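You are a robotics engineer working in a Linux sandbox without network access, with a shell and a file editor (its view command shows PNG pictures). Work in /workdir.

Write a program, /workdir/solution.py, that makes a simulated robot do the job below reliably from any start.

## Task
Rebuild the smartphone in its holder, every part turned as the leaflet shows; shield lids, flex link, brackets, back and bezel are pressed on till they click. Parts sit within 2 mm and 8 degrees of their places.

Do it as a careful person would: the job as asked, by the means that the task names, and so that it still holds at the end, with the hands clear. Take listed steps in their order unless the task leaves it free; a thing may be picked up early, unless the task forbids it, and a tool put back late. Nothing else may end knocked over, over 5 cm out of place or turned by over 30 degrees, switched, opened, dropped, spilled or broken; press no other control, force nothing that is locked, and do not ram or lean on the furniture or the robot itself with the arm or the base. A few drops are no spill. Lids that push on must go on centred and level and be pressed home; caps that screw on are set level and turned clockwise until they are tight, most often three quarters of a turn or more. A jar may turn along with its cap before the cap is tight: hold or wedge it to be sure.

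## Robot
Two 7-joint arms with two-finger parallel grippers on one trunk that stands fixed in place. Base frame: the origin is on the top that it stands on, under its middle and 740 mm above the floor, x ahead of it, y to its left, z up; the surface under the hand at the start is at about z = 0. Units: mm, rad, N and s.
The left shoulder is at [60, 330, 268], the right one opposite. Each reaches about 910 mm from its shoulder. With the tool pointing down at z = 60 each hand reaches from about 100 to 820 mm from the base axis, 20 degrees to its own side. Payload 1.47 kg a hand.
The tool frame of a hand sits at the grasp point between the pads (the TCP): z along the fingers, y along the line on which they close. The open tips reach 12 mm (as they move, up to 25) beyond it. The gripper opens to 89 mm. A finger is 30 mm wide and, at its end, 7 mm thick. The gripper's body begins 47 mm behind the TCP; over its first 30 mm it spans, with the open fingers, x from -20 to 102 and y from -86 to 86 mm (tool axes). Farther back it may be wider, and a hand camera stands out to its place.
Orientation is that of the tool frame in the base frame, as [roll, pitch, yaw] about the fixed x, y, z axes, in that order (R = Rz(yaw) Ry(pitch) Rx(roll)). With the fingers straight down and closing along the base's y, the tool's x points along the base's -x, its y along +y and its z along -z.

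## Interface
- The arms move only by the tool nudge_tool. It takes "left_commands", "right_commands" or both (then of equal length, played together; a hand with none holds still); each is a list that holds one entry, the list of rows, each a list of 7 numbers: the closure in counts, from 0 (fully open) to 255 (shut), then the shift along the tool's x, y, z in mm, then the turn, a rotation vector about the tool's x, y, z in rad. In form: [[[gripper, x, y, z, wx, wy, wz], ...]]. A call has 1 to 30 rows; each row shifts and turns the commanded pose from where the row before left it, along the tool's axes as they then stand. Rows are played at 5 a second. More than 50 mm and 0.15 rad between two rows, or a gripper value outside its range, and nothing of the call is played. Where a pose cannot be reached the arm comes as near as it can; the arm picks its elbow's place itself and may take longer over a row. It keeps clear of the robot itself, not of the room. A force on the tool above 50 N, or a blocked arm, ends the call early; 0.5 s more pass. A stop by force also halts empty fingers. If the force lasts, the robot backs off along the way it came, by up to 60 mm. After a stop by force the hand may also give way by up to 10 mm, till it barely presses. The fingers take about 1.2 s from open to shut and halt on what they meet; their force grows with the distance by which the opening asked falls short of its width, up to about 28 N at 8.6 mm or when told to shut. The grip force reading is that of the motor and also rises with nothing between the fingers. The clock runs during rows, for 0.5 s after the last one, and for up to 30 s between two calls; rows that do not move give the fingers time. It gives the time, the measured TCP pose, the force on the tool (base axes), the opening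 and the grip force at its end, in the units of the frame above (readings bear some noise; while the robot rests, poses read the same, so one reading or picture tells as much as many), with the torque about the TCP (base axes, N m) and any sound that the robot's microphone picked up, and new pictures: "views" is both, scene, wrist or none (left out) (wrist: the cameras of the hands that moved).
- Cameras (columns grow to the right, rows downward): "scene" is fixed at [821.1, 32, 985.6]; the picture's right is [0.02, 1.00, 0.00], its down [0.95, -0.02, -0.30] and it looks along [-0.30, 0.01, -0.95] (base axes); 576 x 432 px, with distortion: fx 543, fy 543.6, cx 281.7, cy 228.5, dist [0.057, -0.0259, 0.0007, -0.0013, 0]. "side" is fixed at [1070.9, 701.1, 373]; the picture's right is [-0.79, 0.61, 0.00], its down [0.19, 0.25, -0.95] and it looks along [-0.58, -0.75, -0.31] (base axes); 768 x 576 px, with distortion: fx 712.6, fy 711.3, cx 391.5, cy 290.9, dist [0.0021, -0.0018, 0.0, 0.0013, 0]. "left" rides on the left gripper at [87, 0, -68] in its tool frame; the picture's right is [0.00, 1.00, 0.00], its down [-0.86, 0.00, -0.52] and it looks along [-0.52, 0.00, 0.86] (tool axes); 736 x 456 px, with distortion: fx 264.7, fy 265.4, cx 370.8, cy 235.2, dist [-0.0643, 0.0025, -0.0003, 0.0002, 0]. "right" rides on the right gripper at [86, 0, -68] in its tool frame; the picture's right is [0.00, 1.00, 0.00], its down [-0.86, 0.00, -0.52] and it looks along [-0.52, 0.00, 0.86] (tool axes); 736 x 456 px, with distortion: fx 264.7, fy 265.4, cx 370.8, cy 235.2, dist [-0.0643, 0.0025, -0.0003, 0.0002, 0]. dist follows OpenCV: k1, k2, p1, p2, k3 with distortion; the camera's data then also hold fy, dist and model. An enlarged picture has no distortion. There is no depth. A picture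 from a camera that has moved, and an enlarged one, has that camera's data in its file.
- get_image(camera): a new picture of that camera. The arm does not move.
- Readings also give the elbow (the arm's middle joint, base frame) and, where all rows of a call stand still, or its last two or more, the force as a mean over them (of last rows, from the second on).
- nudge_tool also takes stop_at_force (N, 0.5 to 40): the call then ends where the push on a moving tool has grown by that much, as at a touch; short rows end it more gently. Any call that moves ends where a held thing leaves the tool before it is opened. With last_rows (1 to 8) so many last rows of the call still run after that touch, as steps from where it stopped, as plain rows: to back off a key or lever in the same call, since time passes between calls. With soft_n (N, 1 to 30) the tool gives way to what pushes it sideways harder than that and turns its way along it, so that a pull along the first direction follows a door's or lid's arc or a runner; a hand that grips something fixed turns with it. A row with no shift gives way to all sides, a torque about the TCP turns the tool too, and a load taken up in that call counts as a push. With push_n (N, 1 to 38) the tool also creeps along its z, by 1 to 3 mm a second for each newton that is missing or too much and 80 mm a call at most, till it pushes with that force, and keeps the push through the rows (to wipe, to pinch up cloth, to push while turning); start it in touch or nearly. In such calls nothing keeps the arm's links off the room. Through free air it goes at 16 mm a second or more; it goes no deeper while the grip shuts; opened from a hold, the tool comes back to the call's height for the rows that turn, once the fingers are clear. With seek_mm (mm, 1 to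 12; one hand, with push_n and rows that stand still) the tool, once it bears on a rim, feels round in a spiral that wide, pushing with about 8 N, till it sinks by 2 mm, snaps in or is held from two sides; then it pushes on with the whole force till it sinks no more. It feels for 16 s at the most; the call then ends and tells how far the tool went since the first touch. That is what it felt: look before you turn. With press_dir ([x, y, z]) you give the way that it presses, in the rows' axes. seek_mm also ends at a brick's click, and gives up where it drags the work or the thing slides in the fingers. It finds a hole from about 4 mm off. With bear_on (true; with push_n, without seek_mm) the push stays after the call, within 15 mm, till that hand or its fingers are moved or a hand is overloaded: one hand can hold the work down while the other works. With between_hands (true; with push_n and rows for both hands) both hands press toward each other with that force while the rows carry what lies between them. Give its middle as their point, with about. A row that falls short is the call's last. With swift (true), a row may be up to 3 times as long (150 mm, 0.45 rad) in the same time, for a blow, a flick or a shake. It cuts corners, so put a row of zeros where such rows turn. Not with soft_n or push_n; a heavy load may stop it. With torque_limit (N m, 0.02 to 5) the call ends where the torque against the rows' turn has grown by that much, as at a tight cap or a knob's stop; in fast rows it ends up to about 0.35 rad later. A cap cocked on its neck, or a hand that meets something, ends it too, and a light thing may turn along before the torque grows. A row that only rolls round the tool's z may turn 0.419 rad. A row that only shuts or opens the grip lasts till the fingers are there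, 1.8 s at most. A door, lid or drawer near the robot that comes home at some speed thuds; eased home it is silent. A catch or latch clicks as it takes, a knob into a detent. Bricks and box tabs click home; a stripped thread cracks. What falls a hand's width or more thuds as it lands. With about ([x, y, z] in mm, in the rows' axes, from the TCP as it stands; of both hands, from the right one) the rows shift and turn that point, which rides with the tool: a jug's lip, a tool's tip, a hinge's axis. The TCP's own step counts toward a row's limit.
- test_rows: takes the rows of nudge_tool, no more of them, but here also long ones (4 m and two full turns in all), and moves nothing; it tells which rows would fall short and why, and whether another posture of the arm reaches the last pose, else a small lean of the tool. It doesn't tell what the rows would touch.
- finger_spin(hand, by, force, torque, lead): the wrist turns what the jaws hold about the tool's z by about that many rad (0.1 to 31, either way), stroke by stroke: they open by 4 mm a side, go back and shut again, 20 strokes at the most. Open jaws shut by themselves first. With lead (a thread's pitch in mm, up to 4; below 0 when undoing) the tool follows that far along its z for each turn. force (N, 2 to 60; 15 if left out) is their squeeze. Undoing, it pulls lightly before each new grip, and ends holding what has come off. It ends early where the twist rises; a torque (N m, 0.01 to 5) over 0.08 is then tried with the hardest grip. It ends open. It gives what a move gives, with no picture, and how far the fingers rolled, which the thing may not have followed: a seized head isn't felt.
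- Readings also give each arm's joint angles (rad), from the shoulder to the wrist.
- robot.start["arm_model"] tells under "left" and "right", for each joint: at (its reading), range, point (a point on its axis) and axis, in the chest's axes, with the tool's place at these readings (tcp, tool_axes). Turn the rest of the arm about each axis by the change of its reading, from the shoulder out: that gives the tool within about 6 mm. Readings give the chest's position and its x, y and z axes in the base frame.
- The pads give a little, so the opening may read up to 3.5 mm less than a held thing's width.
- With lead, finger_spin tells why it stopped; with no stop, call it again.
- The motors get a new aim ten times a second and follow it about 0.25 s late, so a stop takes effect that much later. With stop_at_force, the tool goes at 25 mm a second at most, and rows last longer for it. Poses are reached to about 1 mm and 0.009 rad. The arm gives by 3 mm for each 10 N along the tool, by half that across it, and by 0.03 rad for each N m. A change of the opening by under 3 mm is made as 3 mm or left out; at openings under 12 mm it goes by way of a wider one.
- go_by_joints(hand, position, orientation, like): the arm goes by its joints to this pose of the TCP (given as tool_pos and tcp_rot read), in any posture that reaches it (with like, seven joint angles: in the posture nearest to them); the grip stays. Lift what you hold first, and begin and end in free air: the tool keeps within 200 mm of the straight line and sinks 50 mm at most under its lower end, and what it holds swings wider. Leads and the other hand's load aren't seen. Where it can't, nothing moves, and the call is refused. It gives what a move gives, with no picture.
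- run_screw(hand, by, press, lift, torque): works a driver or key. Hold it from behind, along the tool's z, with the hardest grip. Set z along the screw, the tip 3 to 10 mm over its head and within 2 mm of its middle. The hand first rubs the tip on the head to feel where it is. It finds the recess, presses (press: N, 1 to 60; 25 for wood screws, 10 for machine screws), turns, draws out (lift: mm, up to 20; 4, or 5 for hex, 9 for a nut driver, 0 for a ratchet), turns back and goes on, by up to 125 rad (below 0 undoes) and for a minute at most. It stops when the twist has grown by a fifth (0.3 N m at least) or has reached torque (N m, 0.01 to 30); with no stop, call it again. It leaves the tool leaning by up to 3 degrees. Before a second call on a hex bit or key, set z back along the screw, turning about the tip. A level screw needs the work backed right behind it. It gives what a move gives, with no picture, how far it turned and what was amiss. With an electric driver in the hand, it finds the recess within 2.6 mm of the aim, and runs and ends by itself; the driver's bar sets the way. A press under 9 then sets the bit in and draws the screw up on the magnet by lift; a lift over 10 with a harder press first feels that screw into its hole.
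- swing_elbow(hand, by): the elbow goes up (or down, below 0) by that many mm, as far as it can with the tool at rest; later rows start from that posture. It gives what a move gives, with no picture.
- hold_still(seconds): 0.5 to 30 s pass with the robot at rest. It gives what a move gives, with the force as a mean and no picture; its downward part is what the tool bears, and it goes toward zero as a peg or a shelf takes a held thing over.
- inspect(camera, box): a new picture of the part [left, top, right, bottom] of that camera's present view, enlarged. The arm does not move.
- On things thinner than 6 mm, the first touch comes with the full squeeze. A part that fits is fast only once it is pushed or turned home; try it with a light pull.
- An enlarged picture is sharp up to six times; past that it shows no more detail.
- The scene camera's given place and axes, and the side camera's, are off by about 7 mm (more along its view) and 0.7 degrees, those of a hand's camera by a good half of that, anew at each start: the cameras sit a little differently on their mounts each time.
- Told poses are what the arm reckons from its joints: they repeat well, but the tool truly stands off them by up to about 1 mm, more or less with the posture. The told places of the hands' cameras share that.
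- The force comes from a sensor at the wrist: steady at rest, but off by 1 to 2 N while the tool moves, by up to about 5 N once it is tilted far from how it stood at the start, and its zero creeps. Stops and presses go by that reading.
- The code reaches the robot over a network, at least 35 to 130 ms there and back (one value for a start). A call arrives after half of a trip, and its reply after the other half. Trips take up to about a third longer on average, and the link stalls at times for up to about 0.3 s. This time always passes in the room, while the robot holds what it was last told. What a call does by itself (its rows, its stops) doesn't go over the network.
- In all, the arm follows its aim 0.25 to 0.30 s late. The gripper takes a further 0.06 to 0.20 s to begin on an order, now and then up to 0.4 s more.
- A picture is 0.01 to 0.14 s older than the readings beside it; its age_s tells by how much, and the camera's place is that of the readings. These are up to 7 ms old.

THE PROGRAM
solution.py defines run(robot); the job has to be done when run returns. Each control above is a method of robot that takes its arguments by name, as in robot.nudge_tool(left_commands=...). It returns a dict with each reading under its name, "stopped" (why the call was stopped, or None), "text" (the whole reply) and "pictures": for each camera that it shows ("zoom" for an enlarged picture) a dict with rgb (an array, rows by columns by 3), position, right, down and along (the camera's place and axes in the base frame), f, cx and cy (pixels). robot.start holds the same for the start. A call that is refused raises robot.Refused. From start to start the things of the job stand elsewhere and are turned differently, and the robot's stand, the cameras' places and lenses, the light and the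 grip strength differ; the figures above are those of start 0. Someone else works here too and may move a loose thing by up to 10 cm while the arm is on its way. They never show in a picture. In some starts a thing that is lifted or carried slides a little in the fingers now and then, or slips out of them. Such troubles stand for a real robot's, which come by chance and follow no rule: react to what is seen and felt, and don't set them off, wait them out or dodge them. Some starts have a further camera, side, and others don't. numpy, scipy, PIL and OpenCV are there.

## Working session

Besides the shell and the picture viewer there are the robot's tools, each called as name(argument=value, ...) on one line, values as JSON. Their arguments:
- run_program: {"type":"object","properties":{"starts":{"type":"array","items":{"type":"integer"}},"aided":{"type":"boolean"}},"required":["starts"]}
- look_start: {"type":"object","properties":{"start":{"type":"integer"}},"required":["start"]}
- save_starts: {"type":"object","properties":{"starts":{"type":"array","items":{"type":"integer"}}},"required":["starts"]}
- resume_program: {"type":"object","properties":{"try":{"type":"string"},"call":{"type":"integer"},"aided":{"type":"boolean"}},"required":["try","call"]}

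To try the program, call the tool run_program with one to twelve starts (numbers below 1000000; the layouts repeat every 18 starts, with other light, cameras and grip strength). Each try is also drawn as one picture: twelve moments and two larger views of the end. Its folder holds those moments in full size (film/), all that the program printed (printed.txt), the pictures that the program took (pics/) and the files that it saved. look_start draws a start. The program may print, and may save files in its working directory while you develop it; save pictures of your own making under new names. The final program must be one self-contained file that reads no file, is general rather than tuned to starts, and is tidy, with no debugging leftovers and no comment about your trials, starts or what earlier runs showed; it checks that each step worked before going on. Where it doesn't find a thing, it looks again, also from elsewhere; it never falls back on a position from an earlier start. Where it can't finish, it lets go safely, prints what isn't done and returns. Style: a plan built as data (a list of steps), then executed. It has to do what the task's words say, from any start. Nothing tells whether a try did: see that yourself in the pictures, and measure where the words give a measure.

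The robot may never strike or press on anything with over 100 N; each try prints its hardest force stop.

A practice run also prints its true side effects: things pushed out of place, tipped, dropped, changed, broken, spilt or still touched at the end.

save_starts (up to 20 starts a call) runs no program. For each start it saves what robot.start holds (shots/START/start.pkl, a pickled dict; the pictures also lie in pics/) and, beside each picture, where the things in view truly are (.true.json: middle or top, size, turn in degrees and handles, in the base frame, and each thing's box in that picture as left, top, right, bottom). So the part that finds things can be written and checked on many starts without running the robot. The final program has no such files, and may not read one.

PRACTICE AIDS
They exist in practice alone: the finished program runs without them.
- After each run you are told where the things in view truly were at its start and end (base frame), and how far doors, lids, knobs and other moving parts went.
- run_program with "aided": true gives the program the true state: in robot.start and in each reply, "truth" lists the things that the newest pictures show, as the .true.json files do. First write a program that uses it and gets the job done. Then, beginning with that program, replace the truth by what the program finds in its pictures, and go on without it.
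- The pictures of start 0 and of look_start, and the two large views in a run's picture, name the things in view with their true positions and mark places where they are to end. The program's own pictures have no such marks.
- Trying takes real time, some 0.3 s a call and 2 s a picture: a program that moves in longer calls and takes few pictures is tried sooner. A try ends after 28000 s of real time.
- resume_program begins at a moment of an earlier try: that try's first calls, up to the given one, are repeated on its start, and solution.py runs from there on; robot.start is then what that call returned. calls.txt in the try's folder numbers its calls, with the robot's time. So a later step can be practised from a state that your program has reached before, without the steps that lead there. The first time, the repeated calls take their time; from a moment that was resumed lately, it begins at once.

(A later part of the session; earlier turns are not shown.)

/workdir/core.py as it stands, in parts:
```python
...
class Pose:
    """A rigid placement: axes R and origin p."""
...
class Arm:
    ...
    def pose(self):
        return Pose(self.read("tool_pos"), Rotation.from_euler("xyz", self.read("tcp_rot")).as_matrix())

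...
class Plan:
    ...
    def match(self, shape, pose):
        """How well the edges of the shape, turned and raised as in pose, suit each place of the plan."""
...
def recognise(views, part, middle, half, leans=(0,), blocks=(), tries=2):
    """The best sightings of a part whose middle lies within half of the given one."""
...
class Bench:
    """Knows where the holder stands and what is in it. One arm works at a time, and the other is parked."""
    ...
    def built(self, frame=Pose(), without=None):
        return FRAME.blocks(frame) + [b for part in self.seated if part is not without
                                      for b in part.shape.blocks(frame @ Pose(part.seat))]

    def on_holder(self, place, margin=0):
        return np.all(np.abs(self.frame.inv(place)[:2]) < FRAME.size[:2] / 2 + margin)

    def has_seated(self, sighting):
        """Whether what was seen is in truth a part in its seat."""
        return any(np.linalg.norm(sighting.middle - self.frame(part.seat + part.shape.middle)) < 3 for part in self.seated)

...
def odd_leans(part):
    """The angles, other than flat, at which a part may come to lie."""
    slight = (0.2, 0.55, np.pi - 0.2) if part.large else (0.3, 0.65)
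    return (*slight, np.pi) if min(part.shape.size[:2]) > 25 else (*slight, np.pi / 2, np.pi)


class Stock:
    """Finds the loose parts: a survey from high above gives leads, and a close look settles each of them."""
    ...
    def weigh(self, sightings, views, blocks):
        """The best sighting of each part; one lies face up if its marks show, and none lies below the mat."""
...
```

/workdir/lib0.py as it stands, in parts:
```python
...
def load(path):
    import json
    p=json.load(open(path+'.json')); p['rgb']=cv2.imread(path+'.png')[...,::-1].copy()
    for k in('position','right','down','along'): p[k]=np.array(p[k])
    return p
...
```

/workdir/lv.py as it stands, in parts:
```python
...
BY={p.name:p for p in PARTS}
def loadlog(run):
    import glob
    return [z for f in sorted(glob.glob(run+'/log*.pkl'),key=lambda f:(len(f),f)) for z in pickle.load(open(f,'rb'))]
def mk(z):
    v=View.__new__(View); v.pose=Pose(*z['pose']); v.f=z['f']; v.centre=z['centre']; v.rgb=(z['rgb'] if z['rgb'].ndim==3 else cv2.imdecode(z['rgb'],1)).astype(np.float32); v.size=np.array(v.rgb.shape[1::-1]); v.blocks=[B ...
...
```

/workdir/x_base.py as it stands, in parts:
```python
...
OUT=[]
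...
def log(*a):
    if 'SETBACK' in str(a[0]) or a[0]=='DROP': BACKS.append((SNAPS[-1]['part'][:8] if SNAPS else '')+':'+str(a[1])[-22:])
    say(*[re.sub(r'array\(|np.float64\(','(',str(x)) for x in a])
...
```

```bash
cd /workdir && cat src/d_0kin.py src/d_arm.py; cat b.sh build.sh x_base.py x_drop.py x_cfg.py x_none.py lv.py
```

```text
# ---------------------------------------------------------------- an arm's joints
# Links are stood in for by balls (x, y, z, radius): the left upper arm from its shoulder, the hand from the TCP.

UPPER_ARM = np.array([(-8, -70, 0, 70), *((0, -45, z, 68) for z in range(0, 151, 25)),
                      *((0, 0, z, 55) for z in range(100, 301, 25))])
HAND = np.array([*((x, y, z, radius) for x, z, radius in ((0, -55, 22), (78, -72, 26)) for y in (-30, 0, 30)),
                 (0, -20, -105, 40), (0, 20, -105, 40), (0, 0, -160, 48), (0, 0, -235, 60)])
WRIST_RADIUS = 65.0


class Chain:
    """The kinematics of one arm, from the robot's own description of it."""

    def __init__(self, start, side):
        model, chest = start["arm_model"][side], Pose(start["chest position"], np.transpose(start["chest axes"]))
        self.points, self.axes = chest(model["point"]), unit(np.array(model["axis"]) @ chest.R.T)
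        self.at, self.limits = np.array(model["at"]), np.array(model["range"])
        self.rest = chest @ Pose(model["tcp"], Rotation.from_matrix(np.transpose(model["tool_axes"])).as_matrix())
        self.shoulder, self.sign = self.points[1], np.sign(self.points[1][1])

    def shifts(self, joints):
        """How each link has moved from where the description has it."""
        turns = [turn(axis * angle) for axis, angle in zip(self.axes, joints - self.at)]
        return [*itertools.accumulate((Pose(p - R @ p, R) for p, R in zip(self.points, turns)), Pose.__matmul__)]

    def tool(self, joints):
        return self.shifts(joints)[-1] @ self.rest

    def balls(self, joints):
        """The middles and radii of the balls that stand in for the upper arm, the wrist and the hand."""
        shifts = self.shifts(joints)
        upper = Pose(self.shoulder, turn(self.axes[0] * joints[0]) @ turn(joints[1] * Y) * (1, self.sign, 1))
        middles = upper(UPPER_ARM[:, :3]), shifts[4](self.points[5]), (shifts[-1] @ self.rest)(HAND[:, :3])
        return np.vstack(middles), np.r_[UPPER_ARM[:, 3], WRIST_RADIUS, HAND[:, 3]]

    def room(self, joints, obstacle):
        middles, radii = self.balls(joints)
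        return np.min(obstacle.distance(middles) - radii)

    def under_wrist(self, joints):
        return self.shifts(joints)[4](self.points[5])[2] - WRIST_RADIUS

    def solve(self, tool, swivel):
        """The joint angles for a tool pose with the third joint at swivel, or None; at 0 the elbow is up."""
        dx, dy, _ = tool.p - self.shoulder
        bearing = np.arctan2(dy, dx)
        joints = np.array([-self.sign * bearing - 0.7 * swivel, 0.4, swivel, 1.8, 0, 0.9,
                           self.sign * wrap(heading(tool) - bearing - np.pi)])
        for _ in range(20):
            shifts = self.shifts(joints)
            now = shifts[-1] @ self.rest
            error = np.r_[tool.p - now.p, 300 * rotvec_of(tool.R @ now.R.T)]
            if np.abs(error).max() < 0.5:
                joints = wrap(joints)
                spare = np.minimum(joints - self.limits[:, 0], self.limits[:, 1] - joints)
                return joints if spare.min() > 0.1 else None
            axes = np.array([s.R @ axis for s, axis in zip(shifts, self.axes)])
            levers = now.p - [s(point) for s, point in zip(shifts, self.points)]
            J = np.hstack([np.cross(axes, levers), 300 * axes]).T * (np.arange(7) != 2)
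            step = np.linalg.solve(J.T @ J + 30 * np.eye(7), J.T @ error)
            joints = joints + step / max(1, np.abs(step).max() / 0.5)
        return None


# ---------------------------------------------------------------- an arm and its hand

DOWN = np.diag([-1.0, 1.0, -1.0])
FULL_WIDTH, TIP_THICKNESS, WRIST_LENGTH, REACH = 88.8, 5.7, 247.0, 705.0
ANGLE_STEP = np.radians(0.5)
SWIVELS = (0, -0.3, -0.6, 0.3, -0.9, 0.6, -1.2)
SAFE_HEIGHT, SAFE_ROOM = 52.0, 18.0
HOPELESS = 15.0     # a move that costs this much would run into something


def tip_length(width):
    """How far the finger tips reach beyond the TCP; the fingers swing on 55 mm links."""
    return np.sqrt(55 ** 2 - (width / 2 - 8.94) ** 2) - 30.04


def upright(x, y, z, yaw, pitch=0.0):
    """A tool pose with the fingers down; at yaw 0 the camera is on the robot's side, and pitch lowers it."""
    return Pose((x, y, z), turn(yaw * Z) @ DOWN @ turn(-pitch * Y))


def heading(tool):
    return np.arctan2(-tool.R[0, 1], tool.R[1, 1])


def lowest(tool):
    """The height of the hand's lowest point."""
    return min(tool([(-16, 0, 25), (16, 0, 25)])[:, 2].min(), np.min(tool(HAND[:, :3])[:, 2] - HAND[:, 3]))


def raised(tool):
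    """The pose, lifted where needed to clear everything on the table."""
    return tool.moved(max(0, SAFE_HEIGHT - lowest(tool)) * Z)


def finger_blocks(tool, width):
    tip = tip_length(width)
    return [block(tool, (-x, s * (width / 2 + y0), tip - z0), (x, s * (width / 2 + y1), tip - z1))
            for s in SIGNS for x, y0, y1, z0, z1 in ((15, 0, 7, 0, 45), (8, 7, 13, 7.5, 45), (12, 0, 28, 40, 70))]


def finger_soles(width, spread_by=0.0):
    """Points on the lower faces of the fingers and their ribs (tool axes), swept as they open by spread_by."""
    faces = [(16, 0, 7, 0), (8, 7, 13, 7.5), (16, 0, 7, 8), (16, 0, 7, 16)]
    return np.array([(x, s * (width / 2 + y), tip_length(width) - up)
                     for s in SIGNS for half, near, far, up in faces for x in np.linspace(-half, half, 21)
                     for y in np.linspace(near, far + spread_by / 2, 6 if up < 8 else 2)])


def nearest_on(line, pose):
    """The pose on a chain of rows that is nearest to the given one."""
    between = [a.moved(t * (b.p - a.p), t * rotvec_of(b.R @ a.R.T))
               for a, b in zip(line, line[1:]) for t in np.linspace(0, 1, 41)]
    return min(between, key=lambda q: np.linalg.norm(q.p - pose.p) + 30 * np.linalg.norm(q.R - pose.R))


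class Arm:
    """One arm: keeps the commanded pose, plans its moves, and takes pictures with the hand's camera."""

    def __init__(self, robot, side):
        self.robot, self.side, self.reply = robot, side, robot.start
        self.chain = Chain(robot.start, side)
        self.shoulder, self.sign = self.chain.shoulder, self.chain.sign
        self.aim, self.closure, self.heard = self.pose, 0, False
        self.lens = robot.start["pictures"][side]
        axes = Rotation.from_matrix(np.column_stack([self.lens[k] for k in ("right", "down", "along")]))
        self.camera = self.pose.inv @ Pose(self.lens["position"], axes.as_matrix())
        self.zoom, self.tip_error = 1.0, 0.0
        self.leaflet = None

    def read(self, name):
        return np.array(self.reply[f"{self.side}_{name}"], float)

    @property
    def pose(self):
        return Pose(self.read("tool_pos"), Rotation.from_euler("xyz", self.read("tcp_rot")).as_matrix())

    @property
    def width(self):
        return float(self.read("width"))

    @property
    def opening(self):
        """The opening that the fingers were last told."""
        return FULL_WIDTH * (1 - self.closure / 255)

    @property
    def holding(self):
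        return self.read("grip_force") > 6 and self.width > 2

    @property
    def tip_height(self):
        return self.pose((0, 0, tip_length(self.width) + self.tip_error))[2]

    def outward(self, place):
        """The yaw at which the last joint is in the middle of its range, with the camera on the far side."""
        return np.arctan2(*(place - self.shoulder)[1::-1]) + np.pi

    def stretch(self, tool):
        """By how many mm a tool pose lies beyond the arm's reach."""
        return np.linalg.norm(tool((0, 0, -WRIST_LENGTH)) - self.shoulder) - REACH

    def crowding(self, joints):
        """A cost for coming near the leaflet."""
        lack = max(0, SAFE_ROOM - self.chain.room(joints, self.leaflet)) / 10 if self.leaflet else 0.0
        return lack ** 2 + lack ** 3

    def postures(self, tool):
        """The joint angles that reach a tool pose on the arm's own side of the table, each after its cost."""
        stretch = self.stretch(tool)
        for swivel in SWIVELS if stretch < 0 and tool.p[1] * self.sign > -220 else ():
            joints = self.chain.solve(tool, swivel)
            if joints is not None and self.chain.under_wrist(joints) > SAFE_HEIGHT:
                yield (self.crowding(joints) + 0.3 * abs(swivel) + max(0, abs(joints[6]) - 2.1) ** 2
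                       + max(0, stretch + 60) / 100), joints

    def strain(self, tool):
        """The cost of the best posture for a tool pose; it is infinite out of reach."""
        best = np.inf
        for cost, joints in self.postures(tool):
            best = min(best, cost)
            if not self.crowding(joints):
                break
        return best

    def route(self, start, end):
        """The cost and the stops of a way between two postures that neither sags nor brushes the leaflet."""
        floor = min(SAFE_HEIGHT, *(lowest(self.chain.tool(q)) for q in (start, end))) - 4
        back, middle = np.array([0, -0.12, 0, 0, 0, 0.12, 0]), (start + end) / 2
        shoulder_first = np.r_[end[0], start[1:]]
        found = []
        for vias in ([], [middle + back], [middle + 2 * back], [middle + 3.5 * back],
                     [start + 3 * back, end + 3 * back], [shoulder_first + back]):
            stops = [start, *vias, end]
            line = [a + t * (b - a) for a, b in zip(stops, stops[1:]) for t in np.arange(1, 11) / 10]
            sag = max(0, floor - min(min(lowest(self.chain.tool(q)), self.chain.under_wrist(q)) for q in line))
            found.append((max(map(self.crowding, line)) + sag + 0.2 * len(vias), stops[1:]))
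            if found[-1][0] <= self.crowding(end) + 0.4:
                break
        return min(found, key=lambda item: item[0])

    def jump(self, goal, low):
        """Go by the joints to the goal, in a posture that also suits the pose low that is to follow."""
        start, ways = self.read("joint angles"), []
        for cost, joints in sorted(self.postures(low), key=lambda item: item[0]):
            end = self.chain.solve(goal, joints[2])
            if end is not None and (len(ways) < 2 or cost < min(way[0] for way in ways)):
                detour, stops = self.route(start, end)
                ways += [(cost + detour, stops)] * bool(detour < HOPELESS + self.crowding(start))
        for _, stops in sorted(ways, key=lambda way: way[0]):
            if _ > 1.5: log('   jump cost', round(_, 1), stops, goal.p)  # DEV
            try:
                for joints in stops:
                    tool = goal if joints is stops[-1] else self.chain.tool(joints)
                    self.note(self.robot.go_by_joints(
                        hand=self.side, position=tool.p.tolist(), like=joints.tolist(),
                        orientation=Rotation.from_matrix(tool.R).as_euler("xyz").tolist()))
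                    self.aim = self.pose if self.reply["stopped"] else tool
                    if self.reply["stopped"]:
                        return False
                if np.abs(self.read("joint angles") - joints).max() > 0.25: log('   posture off', self.read("joint angles"), joints)  # DEV
                return True
            except self.robot.Refused:
                log('   refused', sys.exc_info()[1], start, stops)  # DEV
                continue
        raise Setback(f"the {self.side} arm has no way there")

    def travel(self, goal, low=None):
        """Go up to a height that clears everything, across, and down to the goal."""
        start, end = raised(self.aim), raised(goal)
        if np.linalg.norm(end.p - start.p) < 45 and np.linalg.norm(end.R - start.R) < 0.3:
            arrived = self.go(start, end, goal, still=2)
        else:
            arrived = ((start.p[2] - self.aim.p[2] < 1 or self.go(start, still=0))
                       and self.jump(end, low or goal) and self.go(goal, still=2))
        if not arrived:
            raise Setback(f"the {self.side} arm was stopped: {self.reply['stopped']}")

    def note(self, reply):
        self.reply = reply
        self.heard |= "snap" in reply["text"]
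        odd(reply)  # DEV

    def play(self, poses=(), still=1, openings=(), **options):
        """Go through the poses, one row each, and rest; tells whether all rows were played.

        openings gives the fingers' opening for the first rows.
        """
        poses = [*poses] or [self.aim]
        poses += poses[-1:] * still
        for i in range(0, len(poses), 30):
            rows, line = [], [self.aim, *poses[i:i + 30]]
            for number, pose in enumerate(poses[i:i + 30], i):
                if number < len(openings):
                    self.set_opening(openings[number])
                step, self.aim = self.aim.inv @ pose, pose
                rows.append([self.closure, *step.p.tolist(), *rotvec_of(step.R).tolist()])
            self.note(self.robot.nudge_tool(**{f"{self.side}_commands": [rows]}, **options))
            if self.reply["stopped"]:
                self.aim = self.pose if "now the measured" in self.reply["text"] else nearest_on(line, self.pose)
                return False
        return True

    def go(self, *goals, stride=30.0, still=1, **options):
        """Go in straight lines through the goals."""
        poses = []
        for start, goal in zip((self.aim, *goals), goals):
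            shift, rotvec = goal.p - start.p, rotvec_of(goal.R @ start.R.T)
            count = np.ceil(max(np.linalg.norm(shift) / stride, np.linalg.norm(rotvec) / 0.14) - 1e-6)
            poses += [start.moved(t * shift, t * rotvec) for t in np.arange(1, count + 1) / max(count, 1)]
        return self.play(poses, still, **options)

    def rise(self, by):
        return self.go(self.aim.moved(by * Z), still=2)

    def feel(self, by, stride=2.0):
        """Go down till something is met, and stay in touch with it; tells whether anything was.

        The force reading wavers while the arm moves, so a touch only counts if it lasts at rest.
        """
        end, free = self.aim.moved(-by * Z), self.read("force")[2]
        for _ in range(6):
            if self.aim.p[2] < end.p[2] + 0.5 or self.go(end, stride=stride, still=0, stop_at_force=2.5):
                return False
            self.rise(-1)
            if self.read("force")[2] - free > 1.2:
                break
            log('     false touch', round(self.aim.p[2] - end.p[2], 1), round(self.read("force")[2] - free, 1))  # DEV
        return True

    def set_opening(self, width):
        """Takes effect with the next rows."""
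        self.closure = int(np.clip(round(255 * (1 - width / FULL_WIDTH)), 0, 255))

    def grip(self, width):
        """Move the fingers to an opening and let them come to rest."""
        self.set_opening(width)
        self.play(still=0)
        self.play(still=2)

    def viewpoint(self, target, yaw, distance, slant, pitch=0.0):
        """A tool pose within reach whose camera sees the target, slant rad ahead of straight down."""
        tool = upright(0, 0, 0, yaw, pitch)
        sight = turn(yaw * Z) @ (np.sin(slant), 0, -np.cos(slant))
        tool = raised(tool.moved(target - distance * sight - (tool @ self.camera).p))
        while self.stretch(tool) > -15:
            tool = tool.moved(5 * unit((self.shoulder - tool.p) * (1, 1, 0)))
        return tool

    def face(self, target, yaws, distance, slant, pitch=0.0):
        """Go to a viewpoint at the first of the yaws that comes easily."""
        tools = [self.viewpoint(target, yaw, distance, slant, pitch) for yaw in yaws]
        self.travel(tools[np.argmin([self.strain(tool) + 0.25 * rank for rank, tool in enumerate(tools)])])

    def look(self, points, margin=10.0):
        """An enlarged picture of the room around the points."""
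        q = (self.pose @ self.camera).inv(np.atleast_2d(points))
        pixels = (self.lens["cx"], self.lens["cy"]) + self.lens["f"] * q[:, :2] / np.maximum(q[:, 2:], 10)
        size = np.array(self.lens["rgb"].shape[1::-1])
        need = np.ptp(pixels, axis=0) + 2 * margin * self.lens["f"] / max(q[:, 2].min(), 10)
        half = size / 2 * np.clip(np.max(need / size), 1 / 6, 1)
        middle = np.clip((pixels.min(0) + pixels.max(0)) / 2, half, size - half)
        box = [int(round(v)) for v in (*(middle - half), *(middle + half))]
        picture = self.robot.inspect(camera=self.side, box=box)["pictures"]["zoom"]
        return View(picture, self.pose, self.camera, self.zoom, finger_blocks(self.pose, self.width))

    def look_at(self, shape, pose, margin=12.0):
        return self.look(shape.bounds(pose).corners(), margin)
cd /workdir; cat x_base.py $* > tmp/x.py; sh build.sh tmp/x.py; python -c "import solution"
cd /workdir; cat src/[a-y]_*.py > core.py; cat core.py $1 > solution.py


import pickle,time,sys,re
np.set_printoptions(precision=2,suppress=True,linewidth=200)
def fmt(p): return f'{p.p} {np.degrees(rotvec_of(p.R)).round(1)}'
LOG=[]
OUT=[]
def say(*a,**k):
    if not OUT: OUT.append(open('log.txt','w'))
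    print(*a,**k,file=OUT[0],flush=True)
BACKS=[]
def log(*a):
    if 'SETBACK' in str(a[0]) or a[0]=='DROP': BACKS.append((SNAPS[-1]['part'][:8] if SNAPS else '')+':'+str(a[1])[-22:])
    say(*[re.sub(r'array\(|np.float64\(','(',str(x)) for x in a])
def keep(tag,v,**k):
    LOG.append(dict(tag=tag,rgb=cv2.imencode('.jpg',np.clip(v.rgb,0,255).astype(np.uint8),[1,92])[1],pose=(v.pose.p,v.pose.R),f=v.f,centre=v.centre,tool=(v.tool.p,v.tool.R),blocks=[(b.pose.p,b.pose.R,b.half) for b in v.blocks],**{n:(x.p,x.R) if isinstance(x,Pose) else x for n,x in k.items()}))
    if tag not in('zoom',): say(f'[{len(LOG)-1}]',end='')
SEEN=set()
def odd(r):
    for l in r['text'].split('\n'):
        if not re.match(r'(t:|left_|right_|chest|truth|(left|right) joints allow)',l) and 'changed by as much as was asked' not in l:
            k=re.sub(r'[-\d.]+','#',l)
            if k not in SEEN or re.search('heard|leant|left the tool|stopped|short',l): SEEN.add(k); say('      TEXT',r.get('t'),l[:300])
SNAPS=[]
def pp(p): return (p.p.tolist(),p.R.tolist())
def snap(f):
    b,s=f.bench,f.stock; t=max(a.reply.get('t',0) for a in b.arms)
    SNAPS.append(dict(t=t,part=f.part.name,arm=b.arm.side,arms=[(pp(a.camera),float(a.zoom),float(a.tip_error),pp(b.frames[a])) for a in b.arms],leaf=(pp(b.arm.leaflet.pose),b.arm.leaflet.half.tolist()),
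      seated=[p.name for p in b.seated],leads=[(l.part.name,pp(l.pose),float(l.score)) for l in s.leads],stands={p.name:pp(q) for p,q in s.stands.items()},bare=[(p.tolist(),float(r)) for p,r in s.bare]))
    return t
real_run=run
def run(robot):
    t0=time.time(); c0=time.process_time()
    try: real_run(robot)
    finally: [pickle.dump(LOG[i:i+400],open(f'log{i//400}.pkl','wb')) for i in range(0,len(LOG),400)]; pickle.dump(SNAPS,open('snaps.pkl','wb')); print('real',round(time.time()-t0),'cpu',round(time.process_time()-c0),len(BACKS),'setbacks',*BACKS[:6],sep=' | ')
TRUTH=[]; T0=[time.time()]; CAP=[7000]
class Spy:
    def __init__(s,r): s.r=r
    def __getattr__(s,n): return getattr(s.r,n)
    def inspect(s,**k):
        if time.time()-T0[0]>CAP[0]: raise RuntimeError('practice time cap')
        r=s.r.inspect(**k); TRUTH[:]=r.get('truth') or []
        if isinstance(r.get('truth'),dict): TRUTH[:]=r['truth'].get('things',[])
        return r
_keep=keep; LASTT={}
def keep(tag,v,**k):
    _keep(tag,v,**k)
    if tag in('comb','close','after') and 'part' in k:
        t=next((t for t in TRUTH if k['part'] in t['name']),None)
        if t: LOG[-1]['truth']=t
        s=t and f"{t['centre']} tilt {t['tilt']} yaw {t['yaw']}"
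        if TRUTH and tag!='after' and LASTT.get(k['part'])!=s: LASTT[k['part']]=s; say(' truth',s)
_run0=run
def run(robot): T0[0]=time.time(); _run0(Spy(robot))

# practice only: let go of parts on the way, to exercise the recovery
RNG=None; DROPS={}
_carry=Fitter.carry
def carry(self,goal,low):
    global RNG
    arm=self.arm
    if RNG is None: RNG=np.random.default_rng(int(abs(arm.robot.start['left_tool_pos'][0]*1000+arm.robot.start['right_tool_pos'][1]*77+arm.camera.p[0]*1e4))+SEED)
    if self.bench.on_holder(goal.p) and not DROPS.get(self.part) and RNG.random()<RATE:
        DROPS[self.part]=1
        a,b=raised(arm.aim),raised(goal); t=RNG.uniform(.25,1.0); d=unit(b.p-a.p)
        mid=a.moved(t*(b.p-a.p)-40*d,t*rotvec_of(b.R@a.R.T))
        if RNG.random()<TILT:
            for p in RNG.permutation([-1.1,-.9,-.7]):
                m2=raised(mid@Pose(R=turn(-p*Y))); m2=m2.moved(max(0,40-self.part.shape.bounds(m2@self.held).corners()[:,2].min())*Z)
                if arm.strain(m2)<3: mid=m2; break
        if arm.strain(mid)<5:
            _carry(self,mid,mid); o=arm.opening
            arm.play([mid.moved(k*15*d) for k in (1,2,3)],still=2,openings=(o,min(FULL_WIDTH,arm.width+5)))
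            pose=arm.pose@self.held
            self.stock.expect_near(self.part,pose.p)
            log('DROP',self.part.name,round(t,2),self.bench.frame.inv(pose.p))
            raise Setback('dropped for practice')
    _carry(self,goal,low)
Fitter.carry=carry

ATTEMPTS=10
_carry_out=carry_out
def carry_out(step):
    t=_carry_out(step)
    if t and step[0].startswith('fit') and 'main board' not in step[0]:
        log('GAVE UP',step[0],t); print('gave up',step[0],t); return None
    return t
_searches=Stock.searches
Stock.searches=lambda s,p,l:_searches(s,p,l)[:10]
RATE,SEED,TILT=0.45,2,0.35

from dv import *
import sys
BY={p.name:p for p in PARTS}
def loadlog(run):
    import glob
    return [z for f in sorted(glob.glob(run+'/log*.pkl'),key=lambda f:(len(f),f)) for z in pickle.load(open(f,'rb'))]
def mk(z):
    v=View.__new__(View); v.pose=Pose(*z['pose']); v.f=z['f']; v.centre=z['centre']; v.rgb=(z['rgb'] if z['rgb'].ndim==3 else cv2.imdecode(z['rgb'],1)).astype(np.float32); v.size=np.array(v.rgb.shape[1::-1]); v.blocks=[Block(Pose(p,R),h) for p,R,h in z.get('blocks',[])]; v.tool=Pose(*z['tool']); return v
def sheet(run,sel,n=4,fx=.6,name='a',over=True,gamma=.7):
    A=loadlog(run); ims=[]
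    for i,z in enumerate(A):
        if not sel(i,z): continue
        v=mk(z); im=draw(v,BY[z['part']].shape,Pose(*z['P'])) if over and 'P' in z else v.rgb
        im=(255*(im/255)**gamma).astype(np.uint8); cv2.putText(im,f"{i} {z['tag']} {z.get('part','')}",(5,25),0,.9,(255,0,0),2); ims.append(im)
    show(name,cv2.resize(tile(ims,n),None,fx=fx,fy=fx,interpolation=cv2.INTER_AREA))
np.set_printoptions(precision=2,suppress=True,linewidth=200)
def fmt(p): return f'{p.p} {np.degrees(rotvec_of(p.R)).round(1)}'
```

```bash
cd /workdir && ls runs | tail -40 && ls -la runs/040_start5 | head -20 && cat dv.py | head -60 && cat tmp/t_marks2.py | head -50; nproc
```

```text
034_start19
035_start19
036_start19
037_start37
037_start38
037_start39
037_start41
037_start43
037_start44
037_start45
037_start46
037_start47
037_start48
037_start50
037_start52
038_start43
039_start0
039_start10
039_start13
039_start14
039_start15
039_start16
039_start17
039_start3
039_start4
039_start5
039_start6
039_start7
040_start0
040_start1
040_start11
040_start12
040_start13
040_start15
040_start16
040_start2
040_start5
040_start7
040_start8
040_start9
total 28364
drwxr-xr-x  4 agent agent     4096 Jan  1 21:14 .
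drwxr-xr-x 90 agent agent     4096 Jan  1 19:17 ..
-rw-r--r--  1 agent agent    59785 Jan  1  1970 calls.txt
drwxr-xr-x  2 agent agent     4096 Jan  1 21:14 film
-rw-r--r--  1 agent agent  1467476 Jan  1  1970 film.png
-rw-r--r--  1 agent agent    61388 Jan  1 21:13 log.txt
-rw-r--r--  1 agent agent 13311881 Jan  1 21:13 log0.pkl
-rw-r--r--  1 agent agent 12517649 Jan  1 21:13 log1.pkl
drwxr-xr-x  2 agent agent    57344 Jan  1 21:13 pics
-rw-r--r--  1 agent agent     2061 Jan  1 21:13 printed.txt
-rw-r--r--  1 agent agent  1409112 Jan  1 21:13 snaps.pkl
-rw-r--r--  1 agent agent   121525 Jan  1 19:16 solution.py
from core import *
import pickle
from dev import show,tile,grid
def ortho(v,pose,ext,res,z=0):
    u=np.arange(ext[0],ext[1],res)+res/2; w=np.arange(ext[3],ext[2],-res)-res/2
    U,V=np.meshgrid(u,w); return np.clip(v.sample(v.project(pose(np.dstack([U,V,U*0+z])))),0,255).astype(np.uint8)
def draw(v,shape,pose,blocks=(),k=1,crop=None):
    im=cv2.resize(np.clip(v.rgb,0,255).astype(np.uint8),None,fx=k,fy=k,interpolation=cv2.INTER_CUBIC)
    e=find_edges(v,shape,pose,2,blocks); uv=v.project(pose(e.points))
    for q,m,w in zip(uv,e.misses(pose),e.weight):
        cv2.circle(im,tuple(np.round(((q+.5)*k-.5)*16).astype(int)),16,(0,255,0) if abs(m)<1.1 and w>.3 else (255,0,255),-1,cv2.LINE_AA,4)
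    if crop and len(uv):
        lo=np.maximum((uv.min(0)*k-crop).astype(int),0); hi=(uv.max(0)*k+crop).astype(int); im=im[lo[1]:hi[1],lo[0]:hi[0]]
    return im
CAL={h:(Pose(p,R),z) for h,(p,R,z) in pickle.load(open('tmp/cal0.pkl','rb')).items()}
def views0(tag,low=None):
    A=pickle.load(open('runs/007_start0/log.pkl','rb'))
    if low: A+=[z for z in pickle.load(open('runs/008_start0/log.pkl','rb')) if z['tag']==low]
    return [View(z,*CAL[z['hand']]) for z in A if z['tag'] in (tag,low)]
from lv import *
import glob,collections
names=sys.argv[1].split(',')
for r in sorted(glob.glob('runs/'+sys.argv[2])):
    A=loadlog(r); groups=[]
    for i,z in enumerate(A):
        if z['tag']=='close' and z['part'] in names:
            if groups and groups[-1][-1]==i-1 and np.allclose(A[i-1]['P'][0],z['P'][0]): groups[-1].append(i)
            else: groups.append([i])
    for g in groups[:int(sys.argv[3])]:
        z=A[g[0]]; part=BY[z['part']]
        if len(g)<2: continue
        V=[mk(A[i]) for i in g]; place=Pose(*z['P'])(part.shape.middle)
        up=recognise(V,part,place,14,(0,))[:1]
        dn=recognise(V,part,place,14,(np.pi,))[:1]
        t=next((A[i]['truth'] for i in g if 'truth' in A[i]),None)
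        m=up and [round(marks_shown([v],part.shape,up[0].pose),2) for v in V]
        print(r[5:],g,part.name,place,'up',[round(s.score,2) for s in up],'marks',m,'down',[round(d.score,2) for d in dn],'truth',t and t['tilt'],flush=True)
2
```

```bash
cd /workdir && cat > tmp/q.py <<'E'
from lv import *
import glob
A=loadlog('runs/040_start5')
for i in (449,450,451,452,453):
    z=A[i]; print(i,{k:v for k,v in z.items() if k not in('rgb','blocks','pose','tool')})
S=pickle.load(open('runs/040_start5/snaps.pkl','rb')); print(len(S), S[3].keys())
E
PYTHONPATH=$PYTHONPATH:. python tmp/q.py; grep -n "==" runs/040_start5/log.txt | head -5; sed -n 1,60p runs/040_start5/log.txt | cut -c1-200
```

```text
449 {'tag': 'review', 'f': np.float64(470.5803019706768), 'centre': array([367.3, 459.6]), 'part': 'back', 'P': (array([0., 0., 0.]), array([[1., 0., 0.],
       [0., 1., 0.],
       [0., 0., 1.]]))}
450 {'tag': 'close', 'f': np.float64(757.0683098640022), 'centre': array([365.5, 716. ]), 'part': 'small shield lid', 'P': (array([610.25, -84.67,  14.29]), array([[-0.19, -0.72,  0.66],
       [ 0.21,  0.63,  0.75],
       [-0.96,  0.29,  0.03]])), 'truth': {'name': 'small shield lid', 'centre': [615.0, -78.0, 11.0], 'size': [15.0, 11.0, 3.0], 'yaw': 78.0, 'tilt': 61, 'foot_top_z': [4.0, 18.0]}}
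451 {'tag': 'close', 'f': np.float64(1127.3528101184468), 'centre': array([355.6, 223.1]), 'part': 'small shield lid', 'P': (array([610.25, -84.67,  14.29]), array([[-0.19, -0.72,  0.66],
       [ 0.21,  0.63,  0.75],
       [-0.96,  0.29,  0.03]])), 'truth': {'name': 'small shield lid', 'centre': [615.0, -78.0, 11.0], 'size': [15.0, 11.0, 3.0], 'yaw': 78.0, 'tilt': 61, 'foot_top_z': [4.0, 18.0]}}
452 {'tag': 'close', 'f': np.float64(1127.3528101184468), 'centre': array([360. , 227.3]), 'part': 'small shield lid', 'P': (array([610.25, -84.67,  14.29]), array([[-0.19, -0.72,  0.66],
       [ 0.21,  0.63,  0.75],
       [-0.96,  0.29,  0.03]])), 'truth': {'name': 'small shield lid', 'centre': [615.0, -78.0, 11.0], 'size': [15.0, 11.0, 3.0], 'yaw': 78.0, 'tilt': 61, 'foot_top_z': [4.0, 18.0]}}
453 {'tag': 'close', 'f': np.float64(754.9367242539307), 'centre': array([367.1, 713. ]), 'part': 'small shield lid', 'P': (array([605.17, 240.99,  16.25]), array([[ 0.98, -0.04, -0.21],
       [-0.05, -1.  , -0.08],
       [-0.21,  0.09, -0.97]])), 'truth': {'name': 'small shield lid', 'centre': [615.0, -78.0, 11.0], 'size': [15.0, 11.0, 3.0], 'yaw': 78.0, 'tilt': 61, 'foot_top_z': [4.0, 18.0]}}
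26 dict_keys(['t', 'part', 'arm', 'arms', 'leaf', 'seated', 'leads', 'stands', 'bare'])
31:== earpiece 230.5
108:== front camera 322.6
120:== front camera 360.2
131:== front camera 411.9
162:== wide camera 458.6
leaflet [229.18 -18.38 141.03] [45.7 46.6 82.4] 0.99
[0]holder [534.48  82.93  30.  ] [ -0.   -0.  -96.3] [532.45  81.8   32.04] [  0.1  -0.6 -96.2] 1.0
[1]  cal view [0.86 0.42 2.09] 0.99
  cal view [1.86 1.   2.09] 0.84
  cal view [0.97 1.71 1.68] 0.98
  cal view [0.35 0.48 2.11] 0.99
  cal view [-0.22  0.46  1.97] 0.97
  cal view [ 0.12 -0.4   2.09] 0.99
  cal view [-0.12 -1.07  1.57] 1.0
  cal view [ 0.72 -1.07  1.86] 0.98
cal [533.16  81.87  30.49] [  0.   -0.1 -95.9] [ 88.19  -0.14 -66.  ] 0.9964845885083562 8
   frame [ 0.01 -0.18 -0.02] -0.03 1.0
tip error -0.19842099513544298
[2]survey 110 6 [('main came', ([349., 126.]), 0.91), ('silver br', ([494.,  63.]), 0.55), ('earpiece', ([465., 210.]), 0.45), ('ringer', ([464., 220.]), 0.38), ('small shi', ([706.,  26.]), 0.35), ('
[7]survey 330 19 [('ringer', ([367., 282.]), 1.0), ('vibration', ([635., 395.]), 0.94), ('silver br', ([465., 240.]), 0.93), ('bezel', ([597., 431.]), 0.9), ('black bra', ([400., 240.]), 0.85), ('back
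[13]survey 550 27 [('headphone', ([580., 470.]), 0.92), ('main boar', ([713., 440.]), 0.39)]
  cal view [ 1.56  4.85 -1.44] 0.91
  cal view [-1.18  4.35 -2.96] 0.89
  cal view [-1.69  2.67 -4.27] 1.0
  cal view [-4.3   0.1  -3.14] 1.0
  cal view [-3.19 -3.02 -3.23] 0.93
  cal view [-1.46 -4.6  -1.54] 0.98
  cal view [ 0.81 -2.99 -4.29] 1.0
  cal view [ 4.35 -1.43 -3.18] 0.94
cal [532.61  81.68  30.01] [ -0.1   0.  -96. ] [ 90.54   2.57 -71.03] 0.9999581427341199 8
   frame [0.19 0.16 0.05] 0.0 1.0
tip error -0.018196036082326117
[19]survey -110 41 [('large shi', ([610., -31.]), 0.96), ('small shi', ([610., -91.]), 0.93), ('front cam', ([ 591., -221.]), 0.92), ('fingerpri', ([ 633., -153.]), 0.85), ('main boar', ([530., -70.])
[25]survey -330 50 [('front cam', ([ 591., -221.]), 0.96)]
[29]survey -550 64 []
== earpiece 230.5
[35] truth [371.0, 240.0, 7.0] tilt 0 yaw -140.0
[36]  close earpiece [370.76 238.82   4.8 ] [('earpiece', ([371.18, 239.89,   7.27]), 0, (0.72), (0.0))]
 choose left costs [0.09, -0.94] 2.86 w 9 tool [-4.5   0.   26.28] [180.  -0.   0.] seat True lift 2.8 -inf tips False
[37][38]  refit [0.4  0.11 0.  ] 0.88
  touch True -0.19 [-1.2  0.1  3. ]
  depth error 0.37
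[39]  refit [-0.32 -0.08  0.  ] 0.92
  shut 8.8 18.5 [-0.2 -0.1 -0.1]
  held [-0.17 -0.01 -0.  ] [-0.27  0.33 -0.02] 0.99 8.8
[40]  held [-0.01  0.   -0.  ] [ 0.29 -0.03 -0.06] 1.0 8.8
[41]   frame [-0.21  0.1   0.13] -0.04 0.99
[42]     steer 0.31 [-0.  0. -5.] [-1.  1.  0.] 
   frame [ 0.08 -0.11  0.08] 0.04 1.0
     resight [ 0.07  0.11 -0.06]
     steer 0.28 [ 0.  0. -0.] [1. 1. 0.] 
   frame [-0.01  0.13  0.07] -0.06 1.0
     resight [-0.07 -0.05  0.01]
     steer 0.19 [0. 0. 0.] [-1.  0.  0.] 
   frame [-0.06 -0.13  0.07] 0.02 1.0
     resight [ 0.1  -0.04 -0.03]
     steer 0.13 [-0.  0.  0.] [ 0. -1.  0.] 
  steered [ 0.03 -0.12  4.25] [-1.1 -0.8 -0. ]
     down [-0.25  0.61  3.25] 0.61 2.0
   frame [0.19 0.32 0.08] 0.02 1.0
     seen [0.11 0.44 3.2 ] 0.45
     steer 1.26 [1. 1. 0.] [1. 0. 0.] [ 0.46  0.62  0.    1.67  0.03  0.85 -1.23]
     steer 0.61 [-1. -1.  1.] [ 2. -2.  0.] 
   frame [-0.14 -0.19  0.13] -0.01 1.0
     resight [ 0.21 -0.12  0.04]
```

```bash
cd /workdir && cat > tmp/mkreg.py <<'E'
from lv import *
import glob,re,collections
cases=[]
for r in sorted(glob.glob('runs/039_*')+glob.glob('runs/040_*')):
    try: A=loadlog(r); S=pickle.load(open(r+'/snaps.pkl','rb'))
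    except Exception as e: print(r,e); continue
    if not A: continue
    at={}; k=-1
    for l in open(r+'/log.txt'):
        if re.match(r'(\[\d+\])*== ',l): k+=1
        m=re.match(r'((\[\d+\])+)',l)
        if m:
            for n in re.findall(r'\d+',m.group(1)): at[int(n)]=k
    groups=[]
    for i,z in enumerate(A):
        if z['tag']=='close':
            if groups and groups[-1][-1]==i-1 and np.allclose(A[i-1]['P'][0],z['P'][0]) and len(groups[-1])<3: groups[-1].append(i)
            else: groups.append([i])
    for g in groups:
        if len(g)<2 or at.get(g[0],-1)<0 or at[g[0]]>=len(S): continue
        z=A[g[0]]; s=S[at[g[0]]]
        t=next((A[i]['truth'] for i in g if 'truth' in A[i]),None)
        tool=Pose(*z['tool'])
        cases.append(dict(run=r[5:],g=g,part=z['part'],place=Pose(*z['P'])(BY[z['part']].shape.middle),truth=t,views=[A[i] for i in g],frames=[Pose(*a[3]) for a in s['arms']],arm=s['arm'],seated=s['seated']))
for c in cases: c['frames']=[(f.p,f.R) for f in c['frames']]
pickle.dump(cases,open('tmp/reg.pkl','wb'))
C=collections.Counter()
for c in cases:
    t=c['truth']; near=t and np.hypot(*(np.array(t['centre'])-c['place'])[:2])<16
    C[len(c['views']),'none' if not t else ('odd' if t['tilt']>4 else 'flat') if near else 'far']+=1
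print(C)
E
PYTHONPATH=$PYTHONPATH:. python tmp/mkreg.py; ls -la tmp/reg.pkl
```

```text
Counter({(3, 'far'): 328, (2, 'flat'): 287, (3, 'none'): 168, (3, 'odd'): 134, (3, 'flat'): 121, (2, 'none'): 54, (2, 'odd'): 1})
-rw-r--r-- 1 agent agent 112954253 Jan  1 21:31 tmp/reg.pkl
```

```bash
cd /workdir && cat ed.py && cat > tmp/reg.py <<'E'
"""usage: reg.py OUT kinds [stride] [parts]"""
from lv import *
import time,types
cases=pickle.load(open('tmp/reg.pkl','rb'))
def kind(c):
    t=c['truth']; near=t and np.hypot(*(np.array(t['centre'])-c['place'])[:2])<16
    return 'none' if not t else ('odd' if t['tilt']>4 else 'flat') if near else 'far'
def stock_of(c):
    b=Bench.__new__(Bench); b.arms=['left','right']; b.arm=c['arm']; b.frames=dict(zip(b.arms,[Pose(*f) for f in c['frames']])); b.seated=[BY[n] for n in c['seated']]
    return Stock(b)
def ident(c):
    st=stock_of(c); b=st.bench; part=BY[c['part']]; V=[mk(z) for z in c['views']]; place=c['place']
    blocks=b.built(b.frame) if b.on_holder(place,30) else []
    if hasattr(st,'identify'):
        f=st.identify(V[:2],[part],place,blocks,False)
        if len(V)>2 and not (part in f and f[part].score>.72): f=st.identify(V,[part],place,blocks,True)
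    else:
        for n,leans in ((2,(0,)),(3,(0,*odd_leans(part)))):
            if n>len(V): break
            f=st.weigh([s for lean in leans for s in recognise(V[:n],part,place,14,(lean,),blocks) if not b.has_seated(s)],V[:n],blocks)
            if part in f and f[part].score>.72: break
    return f.get(part),V
if __name__=='__main__':
    out={}; kinds=sys.argv[2].split(','); stride=int(sys.argv[3]) if len(sys.argv)>3 else 1
    sel=[i for i,c in enumerate(cases) if kind(c) in kinds and (len(sys.argv)<5 or any(p in c['part'] for p in sys.argv[4].split(',')))][::stride]
    for i in sel:
        t0=time.process_time(); s,_=ident(cases[i])
        out[i]=(s and (s.pose.p,s.pose.R,s.score),time.process_time()-t0)
        pickle.dump(out,open(f'tmp/reg_{sys.argv[1]}.pkl','wb'))
E
mkdir -p tmp/oldcore && cp core.py tmp/oldcore/core.py && cp lv.py dv.py dev.py tmp/oldcore/ && (PYTHONPATH=tmp/oldcore:$PYTHONPATH OMP_NUM_THREADS=1 OPENBLAS_NUM_THREADS=1 nohup sh -c "python tmp/reg.py old_odd odd; python tmp/reg.py old_none none; python tmp/reg.py old_far far 3; python tmp/reg.py old_flat flat 3" > tmp/reg_old.log 2>&1 &) ; sleep 20; cat tmp/reg_old.log; ls -la tmp/reg_*
```

```text
def sub(f,a,b,n=1):
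    f='/workdir/src/'+f; s=open(f).read(); assert s.count(a)>=1,(f,a); open(f,'w').write(s.replace(a,b) if n==0 else s.replace(a,b,n))
def cut(f,a,b,new):
    f='/workdir/src/'+f; s=open(f).read(); i=s.index(a); j=s.index(b,i) if b else len(s); open(f,'w').write(s[:i]+new+s[j:])
-rw-r--r-- 1 agent agent    0 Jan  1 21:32 tmp/reg_old.log
-rw-r--r-- 1 agent agent 2855 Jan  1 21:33 tmp/reg_old_odd.pkl
```

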